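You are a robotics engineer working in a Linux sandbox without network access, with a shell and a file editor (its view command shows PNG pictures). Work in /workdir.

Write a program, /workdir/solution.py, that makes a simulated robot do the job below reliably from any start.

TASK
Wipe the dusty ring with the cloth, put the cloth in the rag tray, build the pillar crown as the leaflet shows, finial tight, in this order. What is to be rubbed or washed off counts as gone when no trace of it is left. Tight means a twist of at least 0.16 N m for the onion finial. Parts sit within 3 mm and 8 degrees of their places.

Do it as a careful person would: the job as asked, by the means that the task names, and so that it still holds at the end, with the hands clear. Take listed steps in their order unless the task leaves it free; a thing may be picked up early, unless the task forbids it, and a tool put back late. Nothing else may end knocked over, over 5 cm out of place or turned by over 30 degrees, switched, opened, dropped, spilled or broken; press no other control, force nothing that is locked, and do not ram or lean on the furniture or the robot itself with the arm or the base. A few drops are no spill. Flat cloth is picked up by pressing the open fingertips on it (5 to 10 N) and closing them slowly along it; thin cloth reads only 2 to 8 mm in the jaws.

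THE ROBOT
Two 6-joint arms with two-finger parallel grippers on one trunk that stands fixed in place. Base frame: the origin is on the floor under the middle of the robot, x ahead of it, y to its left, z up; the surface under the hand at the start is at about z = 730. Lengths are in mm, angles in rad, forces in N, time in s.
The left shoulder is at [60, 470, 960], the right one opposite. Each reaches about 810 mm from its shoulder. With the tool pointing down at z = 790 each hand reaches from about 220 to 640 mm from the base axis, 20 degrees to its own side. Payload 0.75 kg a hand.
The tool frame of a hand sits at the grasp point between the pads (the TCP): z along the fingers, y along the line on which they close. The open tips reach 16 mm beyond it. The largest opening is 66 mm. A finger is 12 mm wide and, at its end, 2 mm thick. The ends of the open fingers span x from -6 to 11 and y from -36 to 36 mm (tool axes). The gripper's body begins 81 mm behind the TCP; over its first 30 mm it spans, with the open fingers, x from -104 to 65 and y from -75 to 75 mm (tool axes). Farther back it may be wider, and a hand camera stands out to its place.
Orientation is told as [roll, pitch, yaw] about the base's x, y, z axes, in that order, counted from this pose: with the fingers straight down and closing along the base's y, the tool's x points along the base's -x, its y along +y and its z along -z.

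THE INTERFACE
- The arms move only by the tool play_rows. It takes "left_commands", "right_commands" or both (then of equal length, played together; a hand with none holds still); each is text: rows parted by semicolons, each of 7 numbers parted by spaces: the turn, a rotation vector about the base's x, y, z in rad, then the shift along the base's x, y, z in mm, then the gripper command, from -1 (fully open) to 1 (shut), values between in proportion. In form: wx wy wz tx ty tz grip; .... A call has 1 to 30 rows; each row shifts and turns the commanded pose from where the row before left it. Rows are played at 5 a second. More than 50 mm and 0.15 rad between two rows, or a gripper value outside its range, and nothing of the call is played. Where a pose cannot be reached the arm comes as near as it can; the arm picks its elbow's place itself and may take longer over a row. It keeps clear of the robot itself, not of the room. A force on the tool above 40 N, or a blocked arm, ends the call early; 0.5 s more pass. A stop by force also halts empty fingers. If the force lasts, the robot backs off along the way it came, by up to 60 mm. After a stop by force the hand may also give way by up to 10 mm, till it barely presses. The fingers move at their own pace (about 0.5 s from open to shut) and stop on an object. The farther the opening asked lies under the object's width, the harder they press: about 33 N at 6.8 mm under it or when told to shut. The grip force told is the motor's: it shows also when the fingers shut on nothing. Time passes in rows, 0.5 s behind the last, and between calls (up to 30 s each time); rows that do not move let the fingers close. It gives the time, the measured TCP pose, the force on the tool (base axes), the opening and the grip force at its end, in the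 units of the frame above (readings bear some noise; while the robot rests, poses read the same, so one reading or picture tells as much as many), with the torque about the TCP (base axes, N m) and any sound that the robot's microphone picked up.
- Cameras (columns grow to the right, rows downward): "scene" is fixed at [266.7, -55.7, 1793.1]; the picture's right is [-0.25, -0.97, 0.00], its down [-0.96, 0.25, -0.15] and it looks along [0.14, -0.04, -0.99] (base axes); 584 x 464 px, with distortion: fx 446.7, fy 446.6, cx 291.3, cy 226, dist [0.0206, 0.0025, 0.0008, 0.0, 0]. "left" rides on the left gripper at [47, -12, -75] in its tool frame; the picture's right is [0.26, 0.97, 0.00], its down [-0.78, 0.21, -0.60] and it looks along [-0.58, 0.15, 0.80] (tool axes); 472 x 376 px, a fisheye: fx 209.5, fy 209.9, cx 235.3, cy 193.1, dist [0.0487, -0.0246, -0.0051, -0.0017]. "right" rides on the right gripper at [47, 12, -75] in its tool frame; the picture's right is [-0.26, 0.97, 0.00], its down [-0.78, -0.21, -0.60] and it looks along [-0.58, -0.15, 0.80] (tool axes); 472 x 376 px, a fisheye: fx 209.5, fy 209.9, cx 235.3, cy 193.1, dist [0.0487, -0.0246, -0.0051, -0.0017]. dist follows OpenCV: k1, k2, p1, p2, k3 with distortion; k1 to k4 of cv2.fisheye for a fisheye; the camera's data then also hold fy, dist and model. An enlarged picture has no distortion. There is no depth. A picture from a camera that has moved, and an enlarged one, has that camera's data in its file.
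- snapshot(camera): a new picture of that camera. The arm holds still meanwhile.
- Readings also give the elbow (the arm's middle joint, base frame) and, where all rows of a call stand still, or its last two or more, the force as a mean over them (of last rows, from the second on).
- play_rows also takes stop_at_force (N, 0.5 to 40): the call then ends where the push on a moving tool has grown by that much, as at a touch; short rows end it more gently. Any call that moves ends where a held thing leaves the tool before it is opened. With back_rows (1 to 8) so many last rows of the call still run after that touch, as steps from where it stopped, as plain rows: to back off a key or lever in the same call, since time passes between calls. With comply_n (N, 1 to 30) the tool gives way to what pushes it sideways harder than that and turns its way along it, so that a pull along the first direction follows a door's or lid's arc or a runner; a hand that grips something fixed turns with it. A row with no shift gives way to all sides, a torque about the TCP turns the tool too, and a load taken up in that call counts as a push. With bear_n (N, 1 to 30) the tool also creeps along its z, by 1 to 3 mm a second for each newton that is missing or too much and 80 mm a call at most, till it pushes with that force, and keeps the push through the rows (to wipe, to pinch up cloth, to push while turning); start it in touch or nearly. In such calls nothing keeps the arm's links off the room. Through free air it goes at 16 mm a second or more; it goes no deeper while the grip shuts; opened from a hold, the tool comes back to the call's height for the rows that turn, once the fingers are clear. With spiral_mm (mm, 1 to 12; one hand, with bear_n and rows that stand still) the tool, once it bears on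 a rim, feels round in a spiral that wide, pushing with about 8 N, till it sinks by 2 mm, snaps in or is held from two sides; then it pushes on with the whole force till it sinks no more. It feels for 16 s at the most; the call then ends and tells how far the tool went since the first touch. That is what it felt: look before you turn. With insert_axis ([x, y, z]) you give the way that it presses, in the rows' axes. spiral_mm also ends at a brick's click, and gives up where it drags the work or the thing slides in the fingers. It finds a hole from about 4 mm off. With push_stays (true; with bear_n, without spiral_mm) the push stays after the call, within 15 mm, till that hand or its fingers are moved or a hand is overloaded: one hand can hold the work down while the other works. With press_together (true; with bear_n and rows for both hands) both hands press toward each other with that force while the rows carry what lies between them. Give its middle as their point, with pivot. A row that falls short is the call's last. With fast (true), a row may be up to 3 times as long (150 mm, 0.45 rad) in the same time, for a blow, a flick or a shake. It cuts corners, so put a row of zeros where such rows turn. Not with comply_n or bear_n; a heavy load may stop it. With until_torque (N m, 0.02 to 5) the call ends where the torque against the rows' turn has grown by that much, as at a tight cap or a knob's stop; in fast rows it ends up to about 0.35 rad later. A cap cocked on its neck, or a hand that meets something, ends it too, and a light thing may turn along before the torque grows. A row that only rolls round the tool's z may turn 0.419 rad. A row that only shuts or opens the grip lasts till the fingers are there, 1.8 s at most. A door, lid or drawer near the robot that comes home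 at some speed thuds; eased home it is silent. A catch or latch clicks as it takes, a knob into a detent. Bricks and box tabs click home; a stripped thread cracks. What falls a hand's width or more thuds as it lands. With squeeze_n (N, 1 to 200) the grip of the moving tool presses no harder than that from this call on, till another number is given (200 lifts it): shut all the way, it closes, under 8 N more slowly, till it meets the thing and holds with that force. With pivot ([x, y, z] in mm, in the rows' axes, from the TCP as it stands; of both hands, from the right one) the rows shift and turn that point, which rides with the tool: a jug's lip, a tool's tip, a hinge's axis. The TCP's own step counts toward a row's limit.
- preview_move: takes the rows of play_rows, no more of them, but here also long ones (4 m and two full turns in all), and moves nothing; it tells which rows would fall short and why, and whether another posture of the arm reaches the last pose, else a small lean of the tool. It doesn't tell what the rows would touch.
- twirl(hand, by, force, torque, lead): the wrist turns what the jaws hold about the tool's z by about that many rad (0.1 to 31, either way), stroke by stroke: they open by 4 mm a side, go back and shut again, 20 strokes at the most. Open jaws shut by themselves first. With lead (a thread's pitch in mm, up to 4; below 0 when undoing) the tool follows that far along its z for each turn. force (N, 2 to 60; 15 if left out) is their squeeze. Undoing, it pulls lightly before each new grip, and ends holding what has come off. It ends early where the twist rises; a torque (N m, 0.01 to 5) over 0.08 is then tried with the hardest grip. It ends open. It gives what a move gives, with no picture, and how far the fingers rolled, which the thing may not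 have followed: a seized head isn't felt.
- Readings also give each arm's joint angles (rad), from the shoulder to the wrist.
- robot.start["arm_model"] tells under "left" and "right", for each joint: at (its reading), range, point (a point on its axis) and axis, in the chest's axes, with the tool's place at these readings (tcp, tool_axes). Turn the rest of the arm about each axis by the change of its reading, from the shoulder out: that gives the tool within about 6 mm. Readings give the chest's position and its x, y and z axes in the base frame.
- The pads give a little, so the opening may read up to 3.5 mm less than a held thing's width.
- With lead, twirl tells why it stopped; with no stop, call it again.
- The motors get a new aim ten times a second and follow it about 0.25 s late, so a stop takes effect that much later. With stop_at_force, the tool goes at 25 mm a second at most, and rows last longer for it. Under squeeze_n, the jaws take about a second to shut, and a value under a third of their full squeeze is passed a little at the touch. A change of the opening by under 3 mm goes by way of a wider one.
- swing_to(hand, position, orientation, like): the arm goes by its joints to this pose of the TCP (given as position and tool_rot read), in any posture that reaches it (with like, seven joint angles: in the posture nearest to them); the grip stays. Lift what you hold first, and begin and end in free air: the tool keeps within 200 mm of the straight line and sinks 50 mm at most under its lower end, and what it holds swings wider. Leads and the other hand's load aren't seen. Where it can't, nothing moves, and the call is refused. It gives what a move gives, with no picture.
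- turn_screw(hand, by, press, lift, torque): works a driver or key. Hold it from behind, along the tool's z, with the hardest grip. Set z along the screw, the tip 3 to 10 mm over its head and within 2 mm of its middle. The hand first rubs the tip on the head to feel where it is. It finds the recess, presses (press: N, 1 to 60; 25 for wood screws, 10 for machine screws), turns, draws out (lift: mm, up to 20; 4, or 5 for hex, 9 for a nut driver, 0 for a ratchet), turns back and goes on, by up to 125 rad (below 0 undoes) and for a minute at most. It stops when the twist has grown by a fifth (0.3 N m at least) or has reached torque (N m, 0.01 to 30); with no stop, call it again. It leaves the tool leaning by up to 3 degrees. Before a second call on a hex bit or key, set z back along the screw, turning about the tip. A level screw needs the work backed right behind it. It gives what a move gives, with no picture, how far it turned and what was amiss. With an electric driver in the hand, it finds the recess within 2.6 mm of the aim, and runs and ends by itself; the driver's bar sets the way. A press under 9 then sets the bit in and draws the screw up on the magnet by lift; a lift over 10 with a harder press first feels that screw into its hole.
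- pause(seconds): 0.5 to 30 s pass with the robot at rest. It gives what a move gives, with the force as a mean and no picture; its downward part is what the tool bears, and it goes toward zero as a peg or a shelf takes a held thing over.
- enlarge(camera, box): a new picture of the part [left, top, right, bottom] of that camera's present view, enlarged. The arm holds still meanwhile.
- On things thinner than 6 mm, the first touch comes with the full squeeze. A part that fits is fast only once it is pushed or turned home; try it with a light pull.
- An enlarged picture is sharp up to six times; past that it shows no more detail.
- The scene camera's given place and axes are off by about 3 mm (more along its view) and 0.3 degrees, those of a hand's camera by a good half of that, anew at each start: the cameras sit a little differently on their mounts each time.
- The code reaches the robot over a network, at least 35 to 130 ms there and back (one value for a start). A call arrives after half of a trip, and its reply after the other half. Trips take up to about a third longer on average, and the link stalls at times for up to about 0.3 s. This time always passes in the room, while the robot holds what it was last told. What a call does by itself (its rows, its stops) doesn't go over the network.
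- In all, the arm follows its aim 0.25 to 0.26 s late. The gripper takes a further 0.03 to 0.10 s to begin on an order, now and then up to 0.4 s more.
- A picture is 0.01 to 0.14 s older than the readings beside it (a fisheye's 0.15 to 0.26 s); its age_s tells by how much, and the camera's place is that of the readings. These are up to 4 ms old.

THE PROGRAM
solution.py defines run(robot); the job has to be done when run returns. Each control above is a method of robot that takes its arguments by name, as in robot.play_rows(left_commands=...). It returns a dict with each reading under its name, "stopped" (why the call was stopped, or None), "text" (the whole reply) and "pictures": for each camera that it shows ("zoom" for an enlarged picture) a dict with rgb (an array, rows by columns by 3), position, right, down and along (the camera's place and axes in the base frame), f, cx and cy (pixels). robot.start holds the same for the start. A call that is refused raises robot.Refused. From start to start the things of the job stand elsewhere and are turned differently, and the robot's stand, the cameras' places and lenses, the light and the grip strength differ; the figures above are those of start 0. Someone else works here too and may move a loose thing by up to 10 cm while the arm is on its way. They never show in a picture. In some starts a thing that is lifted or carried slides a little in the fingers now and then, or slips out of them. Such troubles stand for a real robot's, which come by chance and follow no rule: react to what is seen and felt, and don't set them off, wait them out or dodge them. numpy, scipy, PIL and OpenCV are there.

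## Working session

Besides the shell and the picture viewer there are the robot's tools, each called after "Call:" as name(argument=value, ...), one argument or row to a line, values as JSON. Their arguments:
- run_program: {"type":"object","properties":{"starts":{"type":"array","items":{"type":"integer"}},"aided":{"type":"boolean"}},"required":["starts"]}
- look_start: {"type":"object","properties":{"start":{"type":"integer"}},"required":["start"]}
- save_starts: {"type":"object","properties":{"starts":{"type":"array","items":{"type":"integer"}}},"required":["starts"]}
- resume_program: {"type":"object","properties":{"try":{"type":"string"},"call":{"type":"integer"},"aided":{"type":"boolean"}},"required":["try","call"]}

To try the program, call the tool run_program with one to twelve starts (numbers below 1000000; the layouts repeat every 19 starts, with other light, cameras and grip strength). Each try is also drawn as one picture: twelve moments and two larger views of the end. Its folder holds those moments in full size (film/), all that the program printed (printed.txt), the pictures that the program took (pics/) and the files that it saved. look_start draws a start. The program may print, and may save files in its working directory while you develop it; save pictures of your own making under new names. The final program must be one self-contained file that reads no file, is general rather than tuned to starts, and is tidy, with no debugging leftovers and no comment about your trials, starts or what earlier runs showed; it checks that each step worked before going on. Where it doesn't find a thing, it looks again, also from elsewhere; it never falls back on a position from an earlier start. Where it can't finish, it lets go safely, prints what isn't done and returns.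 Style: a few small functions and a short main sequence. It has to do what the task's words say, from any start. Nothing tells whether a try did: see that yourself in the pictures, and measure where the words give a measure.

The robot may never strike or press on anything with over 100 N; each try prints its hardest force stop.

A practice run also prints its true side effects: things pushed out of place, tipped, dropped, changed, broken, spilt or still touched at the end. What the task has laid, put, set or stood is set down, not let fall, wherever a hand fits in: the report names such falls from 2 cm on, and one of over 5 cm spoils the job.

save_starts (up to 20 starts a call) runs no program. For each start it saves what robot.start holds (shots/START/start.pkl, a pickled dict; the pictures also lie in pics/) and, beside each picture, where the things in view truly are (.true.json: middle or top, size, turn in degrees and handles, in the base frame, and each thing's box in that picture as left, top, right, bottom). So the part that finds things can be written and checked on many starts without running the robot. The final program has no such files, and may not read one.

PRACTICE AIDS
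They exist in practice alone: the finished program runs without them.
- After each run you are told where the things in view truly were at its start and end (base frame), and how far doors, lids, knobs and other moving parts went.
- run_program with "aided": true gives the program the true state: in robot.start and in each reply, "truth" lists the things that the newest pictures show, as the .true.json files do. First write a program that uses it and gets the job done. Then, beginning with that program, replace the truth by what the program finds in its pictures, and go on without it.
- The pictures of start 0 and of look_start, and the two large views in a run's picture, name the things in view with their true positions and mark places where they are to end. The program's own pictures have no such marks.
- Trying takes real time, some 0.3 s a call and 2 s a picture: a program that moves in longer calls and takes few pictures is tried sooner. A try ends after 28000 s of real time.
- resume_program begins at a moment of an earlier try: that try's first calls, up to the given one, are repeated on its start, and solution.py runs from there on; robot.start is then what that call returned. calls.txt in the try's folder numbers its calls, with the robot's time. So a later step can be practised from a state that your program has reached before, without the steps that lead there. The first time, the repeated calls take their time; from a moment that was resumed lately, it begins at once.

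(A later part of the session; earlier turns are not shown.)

Call:
run_program(
  starts=[14,4,5],
  aided=true,
)

```text
start 14: the program ran to its end; ended at 515 s after 234 calls; force stops 0; side effects: none; picture: runs/038_start14/film.png
truly, at the start (base frame, mm): cloth middle [502.0, -261.0, 741.0]; dusty ring middle [470.0, 262.0, 754.0], turned 160.0 degrees; rag tray top [333.0, -30.0, 746.0], turned -90.0 degrees; pillar plate middle [473.0, 144.0, 816.0], turned 83.0 degrees; brass band middle [333.0, 110.0, 750.0], turned -20.0 degrees; ribbed globe middle [447.0, 425.0, 764.0], turned 32.0 degrees; brass band middle [342.0, 305.0, 750.0], turned -70.0 degrees; bright ring middle [549.0, 397.0, 754.0], turned 154.0 degrees; onion finial middle [592.0, 229.0, 775.0], turned -90.0 degrees; rag tray middle [333.0, -30.0, 754.0], turned -90.0 degrees; green job board middle [413.0, 160.0, 736.0], turned -90.0 degrees
truly, at the end (base frame, mm): cloth middle [502.0, -261.0, 741.0]; dusty ring middle [471.0, 261.0, 754.0], turned 160.0 degrees; rag tray top [334.0, -31.0, 746.0], turned -90.0 degrees; pillar plate middle [480.0, 123.0, 816.0], turned 56.0 degrees; brass band middle [334.0, 109.0, 750.0], turned -20.0 degrees; ribbed globe middle [448.0, 424.0, 764.0], turned 32.0 degrees; brass band middle [343.0, 304.0, 750.0], turned -71.0 degrees; bright ring middle [550.0, 396.0, 754.0], turned 154.0 degrees; onion finial middle [480.0, 123.0, 912.0], turned -67.0 degrees

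start 4: the program ran to its end; ended at 275 s after 141 calls; force stops 0; side effects: none; picture: runs/038_start4/film.png
truly, at the start (base frame, mm): cloth middle [502.0, -311.0, 741.0]; dusty ring middle [431.0, 264.0, 754.0], turned -17.0 degrees; rag tray top [333.0, -80.0, 746.0], turned -90.0 degrees; pillar plate middle [503.0, 80.0, 816.0], turned -90.0 degrees; brass band middle [400.0, 136.0, 750.0], turned 57.0 degrees; ribbed globe middle [327.0, 145.0, 764.0], turned -154.0 degrees; brass band middle [561.0, 302.0, 750.0], turned 165.0 degrees; bright ring middle [347.0, 318.0, 754.0], turned -165.0 degrees; onion finial middle [563.0, -113.0, 775.0], turned -12.0 degrees; rag tray middle [333.0, -80.0, 754.0], turned -90.0 degrees; green job board middle [413.0, 110.0, 736.0], turned -90.0 degrees
truly, at the end (base frame, mm): cloth middle [502.0, -311.0, 741.0]; dusty ring middle [431.0, 264.0, 754.0], turned -17.0 degrees; rag tray top [333.0, -80.0, 746.0], turned -90.0 degrees; pillar plate middle [432.0, 126.0, 816.0], turned -90.0 degrees; brass band middle [561.0, 228.0, 750.0], turned -171.0 degrees; ribbed globe middle [327.0, 145.0, 764.0], turned -154.0 degrees; brass band middle [561.0, 302.0, 750.0], turned 165.0 degrees; bright ring middle [347.0, 318.0, 754.0], turned -165.0 degrees; onion finial middle [533.0, -65.0, 775.0], turned -9.0 degrees; rag tray middle [333.0, -80.0, 754.0], turned -90.0 degrees; green job board middle [413.0, 110.0, 736.0], turned -90.0 degrees
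TROUBLE the pillar is out of reach

start 5: the program ran to its end; ended at 674 s after 341 calls; force stops 0; side effects: none; picture: runs/038_start5/film.png
truly, at the start (base frame, mm): cloth middle [552.0, -311.0, 741.0]; dusty ring middle [558.0, 65.0, 754.0], turned -15.0 degrees; rag tray top [451.0, -90.0, 746.0], turned -81.0 degrees; pillar plate middle [574.0, 216.0, 816.0], turned -95.0 degrees; brass band middle [303.0, 80.0, 750.0], turned -56.0 degrees; ribbed globe middle [404.0, 175.0, 764.0], turned -178.0 degrees; brass band middle [545.0, 338.0, 750.0], turned 72.0 degrees; bright ring middle [332.0, 272.0, 754.0], turned 61.0 degrees; onion finial middle [608.0, -55.0, 775.0], turned -97.0 degrees; green job board middle [457.0, 84.0, 736.0], turned -90.0 degrees; rag tray middle [451.0, -90.0, 754.0], turned -81.0 degrees
truly, at the end (base frame, mm): cloth middle [552.0, -311.0, 741.0]; dusty ring middle [559.0, 64.0, 754.0], turned -15.0 degrees; rag tray top [451.0, -91.0, 746.0], turned -81.0 degrees; pillar plate middle [527.0, 208.0, 816.0], turned -140.0 degrees; brass band middle [304.0, 80.0, 750.0], turned -56.0 degrees; ribbed globe middle [405.0, 174.0, 764.0], turned -178.0 degrees; brass band middle [547.0, 337.0, 750.0], turned 72.0 degrees; bright ring middle [333.0, 272.0, 754.0], turned 61.0 degrees; onion finial middle [527.0, 208.0, 912.0], turned -174.0 degrees
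```

```bash
cd /workdir; for s in 14 4 5; do echo "== $s"; sed -n '/height/,$p' runs/038_start$s/log.txt | grep -v "undo\|redo\|cinch\|STOP\|fit\|move l" | cut -c1-190 | sed 's/lean.*vs true//; s/calls 1//; s/(left hand).*one//' ; for k in cinch undo redo; do grep $k runs/038_start$s/log.txt | awk -v k=$k 'BEGIN{printf k": "}{printf $4"/"$5" "}END{print ""}'; done; done
```

```text
== 14
  76   168   height 145.65501295722265
  78   174   height 144.66215656590646
  79   174 TRUTH [('pillar p', [474.0, 143.0, 816.0], 83.0), ('onion fi', [474.0, 143.0, 919.0], 171.0)]
  79   174 tighten finial
  88   202   rolled False -2.836 0.106 [468.7 140.9 921. ] 38.7
  97   233   rolled False -2.848 0.032 [465.4 141.9 914.2] 36.9
 106   265   rolled False -2.834 0.045 [466.5 141.9 917. ] 38.7
 115   297   rolled False -2.841 0.070 [465.5 141.2 917.9] 39.7
 124   330   rolled False -2.834 0.059 [462.7 143.3 916.4] 40.1
 133   363   rolled False -2.843 0.005 [462.1 143.3 914.7] 38.7
 142   384   rolled True 1.929 -0.150 [460.5 143.4 916.1] 39.5
 143   384   TRUTH [('pillar p', [467.0, 146.0, 816.0], 76.0), ('onion fi', [467.0, 146.0, 912.0], -32.0)]
 149   394   press 10 {} went [ 0.3 -0.2 -0.2] E [ 0.1  7.3  4.  -0.1 -0.4  0. ] w 37.0 []
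 158   404   TRUTH [('pillar p', [467.0, 145.0, 816.0], 76.0), ('onion fi', [467.0, 145.0, 912.0], -47.0)]
 161   408 TRUTH [('pillar p', [467.0, 145.0, 816.0], 76.0), ('onion fi', [467.0, 145.0, 912.0], -47.0)]
 171   425 press 10 {} went [ 0.3 -0.3 -0.7] E [ 0.1  5.9  4.5 -0.1 -0.6  0.1] w 36.1 []
 172   425 TRUTH [('pillar p', [467.0, 145.0, 816.0], 76.0), ('onion fi', [467.0, 145.0, 912.0], -47.0)]
 199   456 TRUTH [('pillar p', [468.0, 145.0, 816.0], 76.0), ('onion fi', [468.0, 145.0, 912.0], 12.0)]
 202   468 until 0.1 from 0.016 stopped in row 29  1.525 -0.058
 207   473 TRUTH [('pillar p', [475.0, 140.0, 816.0], 73.0), ('onion fi', [475.0, 140.0, 912.0], -34.0)]
 210   479 until 0.16 from 0.105 stopped in row 8  1.288 0.000
 215   484 TRUTH [('pillar p', [479.0, 135.0, 816.0], 69.0), ('onion fi', [479.0, 135.0, 912.0], -44.0)]
 218   489 until 0.22 from -0.045 stopped in row 9  1.014 -0.011
 223   494 TRUTH [('pillar p', [482.0, 124.0, 816.0], 59.0), ('onion fi', [482.0, 124.0, 912.0], -56.0)]
 226   500 until 0.3 from 0.121 stopped in row 10  0.745 -0.096
 231   505 TRUTH [('pillar p', [480.0, 123.0, 816.0], 55.0), ('onion fi', [480.0, 123.0, 912.0], -67.0)]
 234   514 end; real 537 s
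cinch: 2.841/0.295 2.798/0.289 2.765/0.338 2.724/0.309 2.686/0.384 2.648/0.329 2.608/0.348 2.585/0.726 
undo: 1.381/0.407 1.419/0.360 1.459/0.342 1.501/0.294 1.546/0.289 1.587/0.266 1.625/0.215 1.672/0.231 1.714/0.150 1.759/0.158 1.792/0.151 1.834/0.131 1.878/0.089 1.918/0.077 1.953/0.102 1.997/0.108 2.033/0.090 2.075/0.096 2.112/0.094 2.149/0.089 2.192/0.091 2.229/0.035 2.271/0.112 2.307/0.120 2.354/0.098 2.393/0.077 
redo: 1.525/-0.031 1.525/0.076 1.522/0.184 1.511/0.242 1.290/0.026 1.290/0.083 1.285/0.333 1.281/0.362 1.016/0.040 1.014/0.130 1.012/0.227 1.005/0.352 0.745/0.026 0.745/0.182 0.745/0.229 0.742/0.367 
== 4
cinch: 
undo: 
redo: 
== 5
 113   248   height 145.32836658094413
 115   254   height 142.62399359721917
 116   254 TRUTH [('pillar p', [516.0, 226.0, 816.0], -95.0), ('onion fi', [516.0, 226.0, 919.0], 82.0)]
 116   254 tighten finial
 125   286   rolled False -2.843 0.049 [516.2 234.9 919.2] 37.8
 134   318   rolled False -2.840 0.053 [514.2 238.  915.8] 36.7
 143   348   rolled False -2.841 0.051 [515.4 237.8 916.5] 37.5
 152   378   rolled False -2.843 0.095 [512.5 238.3 919.8] 39.4
 161   408   rolled False -2.829 0.074 [511.8 238.1 910.7] 37.3
 170   438   rolled False -2.845 0.127 [510.6 238.1 915.3] 39.1
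 179   461   rolled True 1.562 -0.186 [509.3 240.3 911.5] 36.7
 180   461   TRUTH [('pillar p', [507.0, 231.0, 816.0], -117.0), ('onion fi', [507.0, 231.0, 912.0], -133.0)]
 186   471   press 10 {} went [ 1.3 -0.6 -7.7] E [ 0.4  2.6  3.5 -0.  -0.4  0. ] w 37.3 []
 191   476   TRUTH [('pillar p', [507.0, 231.0, 816.0], -117.0), ('onion fi', [507.0, 231.0, 912.0], -135.0)]
 199   487   rolled True 2.806 -0.154 [506.8 238.9 911. ] 37.0
 200   487   TRUTH [('pillar p', [507.0, 231.0, 816.0], -116.0), ('onion fi', [507.0, 231.0, 912.0], -128.0)]
 206   495   press 10 {} went [ 1.2 -0.6 -5. ] E [ 0.4  2.   3.3  0.1 -0.3  0.1] w 37.2 []
 212   501   TRUTH [('pillar p', [507.0, 230.0, 816.0], -116.0), ('onion fi', [507.0, 230.0, 912.0], -133.0)]
 220   512   rolled True 2.779 -0.131 [506.8 238.6 911. ] 36.8
 221   512   TRUTH [('pillar p', [507.0, 230.0, 816.0], -117.0), ('onion fi', [507.0, 230.0, 912.0], -125.0)]
 227   520   press 10 {} went [ 1.4 -0.9 -4.7] E [ 0.2  2.4  3.3  0.2 -0.4 -0. ] w 36.2 []
 232   525   TRUTH [('pillar p', [507.0, 230.0, 816.0], -117.0), ('onion fi', [507.0, 230.0, 912.0], -129.0)]
 240   537   rolled True 2.798 -0.066 [506.6 238.3 911.9] 37.1
 241   537   TRUTH [('pillar p', [507.0, 230.0, 816.0], -116.0), ('onion fi', [507.0, 230.0, 912.0], -123.0)]
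 247   545   press 10 {} went [ 0.9 -0.5 -6.6] E [ 0.2  2.1  3.3  0.2 -0.4  0. ] w 36.3 []
 265   565   TRUTH [('pillar p', [507.0, 230.0, 816.0], -117.0), ('onion fi', [507.0, 230.0, 912.0], -150.0)]
 268   568 TRUTH [('pillar p', [502.0, 229.0, 816.0], -118.0), ('onion fi', [502.0, 229.0, 912.0], -151.0)]
 278   586 press 10 {} went [ 1.3 -0.2 -3.1] E [ 0.3  5.4  4.3 -0.  -0.2  0.1] w 34.5 []
 279   586 TRUTH [('pillar p', [500.0, 231.0, 816.0], -117.0), ('onion fi', [500.0, 231.0, 912.0], -151.0)]
 306   616 TRUTH [('pillar p', [500.0, 230.0, 816.0], -117.0), ('onion fi', [500.0, 230.0, 912.0], -90.0)]
 309   628 until 0.1 from 0.000 stopped in row 28  1.576 -0.201
 314   633 TRUTH [('pillar p', [503.0, 228.0, 816.0], -118.0), ('onion fi', [503.0, 228.0, 912.0], -133.0)]
 317   639 until 0.16 from 0.087 stopped in row 11  1.257 -0.130
 322   644 TRUTH [('pillar p', [509.0, 225.0, 816.0], -121.0), ('onion fi', [509.0, 225.0, 912.0], -148.0)]
 325   650 until 0.22 from 0.146 stopped in row 11  0.962 0.075
 330   655 TRUTH [('pillar p', [518.0, 218.0, 816.0], -129.0), ('onion fi', [518.0, 218.0, 912.0], -163.0)]
 333   660 until 0.3 from 0.220 stopped in row 10  0.738 -0.087
 338   665 TRUTH [('pillar p', [527.0, 208.0, 816.0], -140.0), ('onion fi', [527.0, 208.0, 912.0], -174.0)]
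 341   674 end; real 700 s
cinch: 2.833/0.242 2.794/0.184 2.751/0.209 2.697/-0.075 2.817/0.017 2.784/0.125 2.749/0.176 2.705/0.073 2.655/0.023 2.810/0.038 2.775/0.118 2.740/0.145 2.691/0.086 2.813/0.056 2.779/0.088 2.744/0.143 2.704/0.208 2.667/0.200 2.627/0.175 2.594/0.241 2.548/0.211 2.505/0.222 2.468/0.123 2.428/0.183 2.393/0.300 2.354/0.326 2.316/0.352 2.278/0.394 2.238/0.344 2.213/0.630 
undo: 1.365/0.383 1.405/0.365 1.445/0.387 1.491/0.310 1.529/0.297 1.569/0.305 1.613/0.218 1.655/0.169 1.688/0.231 1.735/0.127 1.778/0.150 1.819/0.079 1.861/0.091 1.901/0.055 1.934/0.099 1.974/0.091 2.018/0.094 2.058/0.116 2.093/0.088 2.136/0.100 2.173/0.074 2.217/0.059 2.251/0.040 2.293/0.074 2.330/0.064 2.372/0.062 
redo: 1.574/0.017 1.574/0.123 1.573/0.209 1.566/0.226 1.257/0.030 1.257/0.105 1.251/0.232 1.251/0.414 0.962/0.160 0.960/0.303 0.960/0.389 0.958/0.513 0.740/0.169 0.740/0.283 0.738/0.397 0.731/0.463 
```

```bash
cd /workdir; sed -n '/slide_plate/,$p' runs/038_start4/log.txt | grep -v "move \|zoom" | cut -c1-150 | head -80
```

```text
  39    81   slide_plate 525
  39    81     relay first band 45 
  39    81       pick first band cost 1.9 left tilt 20 az -180
  42   112         fit r18h16 q0.53 [409.7 131.3 742.8] moved [-0.6 -3.4  0.4] lean [ 0.2 -0.1] vs true [ 9.7 -4.7  0.8] tilt 0
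  44   114         fit r18h16 q0.52 [409.9 131.3 743.1] moved [ 0.3 -0.   0.4] lean [0.5 0. ] vs true [10.  -4.7  1.1] tilt 0
  49   119         fit r18h16 q0.49 [410.3 127.8 773.9] moved [-0.2 -0.7  0.8] lean [1.  0.4] vs true [10.4 -5.1  1.9] tilt 0
  50   119       set_down first band [568.1 226.3   0. ]
  53   129         fit r18h16 q0.40 [566.7 227.6 762.7] moved [ 0.6 -0.5 -2.6] lean [ 1.3 -2.2] vs true [ 9.8 -2.7 -0.3] tilt 4
  56   134         press 3 {} went [ 1.4 -0.7 -4.2] E [ 0.1  4.2  2.2  0.1 -0.4  0.1] w 34.7 []
  60   146     fit r12h149 q0.45 [513.3  76.3 742. ] moved [ 0.3 -2.7 -0. ] lean [ 0. -0.] vs true [10.3 -3.7  0.5] tilt 0
  67   159     fit r12h149 q0.41 [442.1 121.2 742.4] moved [-0.1  0.2  0.4] lean [ 0.1 -0.1] vs true [10.1 -4.9  0.9] tilt 0
  67   159   relay finial 0
  67   159     pick finial cost 1.0 right tilt 35 az 70
  70   175       fit r26h67 q0.35 [ 573.8 -116.5  743.5] moved [-0.3 -1.9  1.3] lean [-0.2 -0.5] vs true [10.7 -3.8  2. ] tilt 0
  72   176       fit r26h67 q0.36 [ 573.6 -116.8  743.8] moved [-0.2 -0.2  0.3] lean [-0.3 -0.4] vs true [10.5 -4.   2.3] tilt 0
  77   183       fit r26h67 q-0.24 [ 571.9 -122.5  773.7] moved [-2.2 -7.7 -3.9] lean [3.8 9.9] vs true [ 41.1 -51.7  31.6] tilt 0
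  77   183       fit r26h67 q-0.16 [584.1 -88.5 810.7] moved [ 9.9 26.3 33.1] lean [-16.9 -47.4] vs true [ 41.2 -51.2  51.8] tilt 0
  77   183       TROUBLE the finial has shifted in the fingers
  77   183     TROUBLE the finial has shifted in the fingers
  77   183   TROUBLE the finial has shifted in the fingers
  77   183 recover
  81   200   survey
  94   203 start_finial finial
  94   203   slide_plate 525
  94   203   TROUBLE the pillar is out of reach
  94   203 recover
  97   220   survey
 110   223 start_finial finial
 110   223   slide_plate 525
 110   223   TROUBLE the pillar is out of reach
 110   223 recover
 113   242   survey
 125   245 start_finial finial
 125   245   slide_plate 525
 125   245   TROUBLE the pillar is out of reach
 125   245 recover
 128   262   survey
 141   264 start_finial finial
 141   264   slide_plate 525
 141   264   TROUBLE the pillar is out of reach
 141   264 end; real 305 s
```

```bash
cd /workdir; wc -l src/*.py dev/*.py
```

```text
    89 src/a_base.py
   179 src/b_arm.py
   140 src/c_view.py
   132 src/d_solid.py
   294 src/e_survey.py
   109 src/f_plan.py
   169 src/g_handle.py
   192 src/h_build.py
    76 src/i_cloth.py
    35 src/j_main.py
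    34 dev/cal1.py
    29 dev/cal2.py
    10 dev/cal3.py
    23 dev/dust.py
    21 dev/e1.py
    29 dev/e2.py
    22 dev/e3.py
    10 dev/e4.py
    12 dev/e5.py
    10 dev/e6.py
    32 dev/e7.py
    60 dev/fit0.py
    53 dev/fit1.py
   100 dev/harness.py
    79 dev/lib0.py
    36 dev/load.py
    75 dev/mock.py
     9 dev/mont.py
     9 dev/ov.py
    33 dev/shape.py
    14 dev/sheet.py
    53 dev/stiff.py
    26 dev/stiff2.py
     6 dev/sub.py
    29 dev/truebench.py
    25 dev/z1.py
    33 dev/z2.py
    20 dev/z3.py
     6 dev/z4.py
    25 dev/z5.py
     8 dev/z6.py
    22 dev/z7.py
     8 dev/z8.py
    27 dev/zooms.py
  2403 total
```

```bash
cd /workdir; cat src/a_base.py src/b_arm.py
```

```text
"""Wipe the dusty ring, lay the cloth in the tray and build the pillar crown.

The left hand builds. The right hand wipes and passes on what the left cannot reach.
Lengths are in mm; poses are (position, rotation matrix) in the base frame.
"""
from collections import namedtuple

import cv2
import numpy as np
from scipy.ndimage import map_coordinates
from scipy.optimize import linear_sum_assignment
from scipy.spatial.transform import Rotation

EX, EY, UP = np.eye(3)
TABLE, BOARD = 730.0, 742.0
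COLLAR, PILLAR_TOP, STUD_TOP = 12, 137, 149  # heights over the board
BOARD_SIZE, TRAY_SIZE, PLATE_SIZE = (560, 400), (160, 160), (120, 120)


class Trouble(Exception):
    """A step did not work."""


# ---------------------------------------------------------------- geometry

def turn(vector):
    return cv2.Rodrigues(np.array(vector, float))[0]


def turn_of(matrix):
    return Rotation.from_matrix(matrix).as_rotvec()


def norm(v):
    return np.linalg.norm(v, axis=-1)


def unit(v):
    return v / (norm(v)[..., None] + 1e-12)


def level(p, z=0.0):
    return np.multiply(p, [1, 1, 0]) + UP * z


def heading(degrees):
    return np.array([np.cos(np.radians(degrees)), np.sin(np.radians(degrees)), 0])


def angle(a, b):
    return np.degrees(np.arccos(np.clip(unit(a) @ unit(b), -1, 1)))


def align(a, b):
    """The shortest rotation that takes direction a to direction b."""
    return turn(unit(np.cross(a, b)) * np.radians(angle(a, b)))


def tool(azimuth, tilt, roll=0):
    """Fingers leaning by tilt toward azimuth (degrees); at roll 0 the camera is below them."""
    a, t, r = np.radians([azimuth, tilt, roll])
    return turn(UP * a) @ turn(-EY * t) @ np.diag([-1.0, 1, -1]) @ turn(UP * r)


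def compose(a, b):
    return a[0] + a[1] @ b[0], a[1] @ b[1]


def place_points(pose, points):
    return pose[0] + points @ pose[1].T


def invert(a):
    return -a[0] @ a[1], a[1].T


def upright(place, z=BOARD):
    return level(place, z), np.eye(3)


def above(pose, height):
    return pose[0] + UP * height, pose[1]


def corners(centre, size, yaw):
    signs = np.array([[1, 1, 0], [-1, 1, 0], [-1, -1, 0], [1, -1, 0]])
    return centre + (signs * [size[0] / 2, size[1] / 2, 0]) @ turn(UP * yaw).T


# ---------------------------------------------------------------- arms

UPPER_ARM, FOREARM, HAND, ELBOW_BEND = 305.9, 300.0, 199.7, 0.1974
FLANGE = np.array([[0, 0, 1.0], [0, 1, 0], [-1, 0, 0]])
COMPLIANCE = np.array([5, 6.4, 3, 9, 11, 45]) / 1000  # rad per N m
WIDE_OPEN = 66.0
PINCH = np.array([3.5, 0, 10])  # the point between the pads, in tool axes, where a part is held
FINGER = np.array([(-1.3, 16), (8.6, 16), (21, -38), (30, -50), (22, -73), (-22, -73), (-28, -53)])


def cuboid(*spans):
    """Points at most 25 mm apart that fill a box."""
    return np.stack(np.meshgrid(*[np.linspace(a, b, int((b - a) / 25) + 2) for a, b in spans]), -1).reshape(-1, 3)


PALM = [cuboid((-37, 32), (-77, 77), (-113, -73)), cuboid((-118, -66), (-25, 25), (-142, -93)),
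        cuboid((42, 66), (-25, 25), (-97, -73)), cuboid((-42, 30), (-30, 30), (-235, -113))]


def fingers(opening):
    """Points on the edges of both fingers, in tool axes."""
    x, z = np.linspace(FINGER, np.roll(FINGER, -1, 0), 6, endpoint=False).reshape(-1, 2).T
    half = np.r_[np.c_[x, opening / 2 + 0.13 * (16 - z), z], np.c_[x, opening / 2 + 2 + 0.39 * (16 - z), z]]
    return [half, half * [1, -1, 1]]


def shoulder_load(q):
    return 5.7 * np.sin(q[1] + ELBOW_BEND) + 3.9 * np.sin(q[1] + q[2])


def friction(q, way):
    """The efforts that the joints need to move, each in its way."""
    load = shoulder_load(q)
    return way * [0.3, 0.35 + 0.42 * abs(load), 1.8, 0.08, 0.37, 0.03] - [0, 0.5 + 0.06 * load, 0.2, 0, 0, 0]


class Arm:
    """One arm: kinematics, calibration, and motion that allows for droop and friction."""

    def __init__(self, robot, side):
        self.robot, self.side = robot, side
        self.sign = 1 if side == 'left' else -1
        self.shoulder = np.array([60.0, 470.0 * self.sign, 960.0])
        self.errors = np.zeros(16)  # joint offsets, shoulder shift, camera shift, camera turn, hand length
        self.opening = WIDE_OPEN
        self.read(robot.start)
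        self.lens = robot.start['pictures'][side]
        p, R = self.forward(self.q)
        self.mount = R.T @ (self.lens['position'] - p), R.T @ axes_of(self.lens)

    def read(self, reply):
        """Note the joint angles, the opening, and the torque that each motor exerts beyond the arm's weight."""
        q = np.delete(reply[self.side + '_joint angles'], 2)
        p, R = self.forward(q)
        nearby = [self.forward(q + d) for d in np.eye(6) / 1000]
        shifts = np.array([p1 - p for p1, _ in nearby[:3]])
        self.q = q + np.linalg.solve(shifts.T, reply[self.side + '_position'] - p) @ np.eye(3, 6) / 1000
        self.width = reply[self.side + '_width']
        force = reply.get(self.side + '_mean force', reply[self.side + '_wrist_force'])
        self.effort = -np.r_[[(p1 - p - (R1 - R)[:, 2] * HAND) @ force for p1, R1 in nearby[:3]],
                             [1000 * turn_of(R1 @ R.T) @ reply[self.side + '_ft_torque'] for _, R1 in nearby[3:]]]
        return reply

    def forward(self, q):
        m = -self.sign
        waist = turn(UP * m * q[0])
        elbow = self.shoulder + waist @ turn(EY * (q[1] + ELBOW_BEND)) @ UP * UPPER_ARM
        fore = waist @ turn(EY * (q[1] + q[2] - np.pi / 2))
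        hand = fore @ turn(EX * m * q[3]) @ turn(EY * q[4]) @ turn(EX * m * q[5])
        return elbow + fore[:, 0] * FOREARM + hand[:, 0] * HAND, hand @ FLANGE

    def pose(self, q=None, errors=None):
        """Where the tool truly is when the joints read q."""
        e = self.errors if errors is None else errors
        p, R = self.forward((self.q if q is None else q) + e[:6])
        return p + e[6:9] + R[:, 2] * e[15], R

    def camera(self, q=None, errors=None):
        e = self.errors if errors is None else errors
        p, R = self.pose(q, e)
        return p + R @ (self.mount[0] + e[9:12]), R @ turn(e[12:15]) @ self.mount[1]

    def solve(self, p, R):
        """Joint readings that bring the tool to a pose, or None out of reach."""
        d = p - self.errors[6:9] - R[:, 2] * (HAND + self.errors[15]) - self.shoulder
        span, m = norm(d), -self.sign
        if not 150 < span < UPPER_ARM + FOREARM - 2:
            return None
        azimuth, rise = np.arctan2(d[1], d[0]), np.arcsin(d[2] / span)
        a = np.arccos((UPPER_ARM ** 2 + span ** 2 - FOREARM ** 2) / (2 * UPPER_ARM * span))
        b = np.arccos((FOREARM ** 2 + span ** 2 - UPPER_ARM ** 2) / (2 * FOREARM * span))
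        lift = np.pi / 2 - rise - a - ELBOW_BEND
        M = (turn(UP * azimuth) @ turn(EY * (b - rise))).T @ R @ FLANGE.T
        wrist = m * np.arctan2(M[1, 0], -M[2, 0]), np.arccos(np.clip(M[0, 0], -1, 1)), m * np.arctan2(M[0, 1], M[0, 2])
        return np.array([m * azimuth, lift, b - rise + np.pi / 2 - lift, *wrist]) - self.errors[:6]

    def command(self, q, effort):
        """The commanded pose under which the soft joints stand at q and exert that effort."""
        return self.forward(q + COMPLIANCE * effort - np.eye(6)[1] * 0.0025 * shoulder_load(q))

    def rows(self, path, slack=False):
        """Command rows that take the joints through path; with slack, those that stay put stop pushing."""
        rows, last, effort = [], self.q, friction(self.q, np.zeros(6)) if slack else self.effort
        p0, R0 = self.command(last, self.effort)
        for q in path:
            moving = np.abs(q - last) > 4e-4
            last, effort = np.where(moving, q, last), np.where(moving, friction(q, np.sign(q - last)), effort)
            p1, R1 = self.command(q, effort)
            step = np.r_[turn_of(R1 @ R0.T), p1 - p0]
            parts = int(max(norm(step[:3]) / 0.148, norm(step[3:]) / 49)) + 1
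            rows += [step / parts] * parts
            p0, R0 = p1, R1
        return rows

    def send(self, rows, **options):
        text = ';'.join(' '.join('%.5f' % v for v in row) for row in rows)
        return self.read(self.robot.play_rows(**{self.side + '_commands': text}, **options))

    def play(self, rows, openings=None, **options):
        """Play any number of rows; returns why they were stopped, if they were."""
        openings = [self.opening] * len(rows) if openings is None else openings
        rows, self.opening = np.c_[rows, 1 - 2 * np.array(openings) / WIDE_OPEN], openings[-1]
        for first in range(0, len(rows), 30):
            stopped = self.send(rows[first:first + 30], **options)['stopped']
            if stopped:
                self.send([rows[-1] * np.eye(7)[6]] * 2)
                return stopped

    def follow(self, path):
        """Go along a joint path and come to rest."""
        stopped = self.play(self.rows(path + path[-1:] * 3))
        if stopped:
            raise Trouble(stopped)

    def joint_path(self, start, goal, step=1):
        fine = [self.forward(q) for q in np.linspace(start, goal, 7)]
        steps = [max(norm(b[0] - a[0]) / 40, norm(turn_of(b[1] @ a[1].T)) / 0.13) for a, b in zip(fine, fine[1:])]
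        count = int(max(6 * max(steps), np.abs(goal - start).max() / 0.17) / step) + 1
        return list(np.linspace(start, goal, count + 1)[1:])

    def line(self, start, goal, step):
        """Joint path along a straight line between two poses."""
        shift, spin = goal[0] - start[0], turn_of(goal[1] @ start[1].T)
        count = int(max(norm(shift) / step, norm(spin) * 250 / step)) + 1
        path = [self.solve(start[0] + shift * t, turn(spin * t) @ start[1]) for t in np.linspace(0, 1, count + 1)[1:]]
        if any(q is None for q in path):
            raise Trouble('the %s hand cannot reach %s' % (self.side, np.round(goal[0])))
        return path

    def swing(self, goal):
        self.follow(self.joint_path(self.q, goal))

    def move(self, p, R=None, step=20):
        self.follow(self.line(self.pose(), (p, self.pose()[1] if R is None else R), step))

    def shift(self, by, step=12):
        self.move(self.pose()[0] + by, step=step)

    def rest(self, count, **options):
        return self.play([np.zeros(6)] * count, **options)

    def grip(self, opening, **options):
        self.opening = opening
        self.rest(2, **options)

    def press(self, force, **options):
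        """Creep down until the tool bears with that force."""
        return self.rest(9, bear_n=force, insert_axis=[0, 0, -1], **options)

    def look(self):
        return View(self.robot.snapshot(camera=self.side)['pictures'][self.side], self.camera(), self.side)

    def body(self, q, hand):
        """Points on the hand, given in tool axes, and under the forearm."""
        p, R = self.pose(q)
        elbow = self.shoulder + turn(-UP * self.sign * q[0]) @ turn(EY * (q[1] + ELBOW_BEND)) @ UP * UPPER_ARM
        forearm = np.linspace(p - R[:, 2] * HAND, elbow, 11)[:6, None] + grid(22, 44, EX, EY) - UP * 35
        return np.vstack([place_points((p, R), hand), forearm.reshape(-1, 3)])
```

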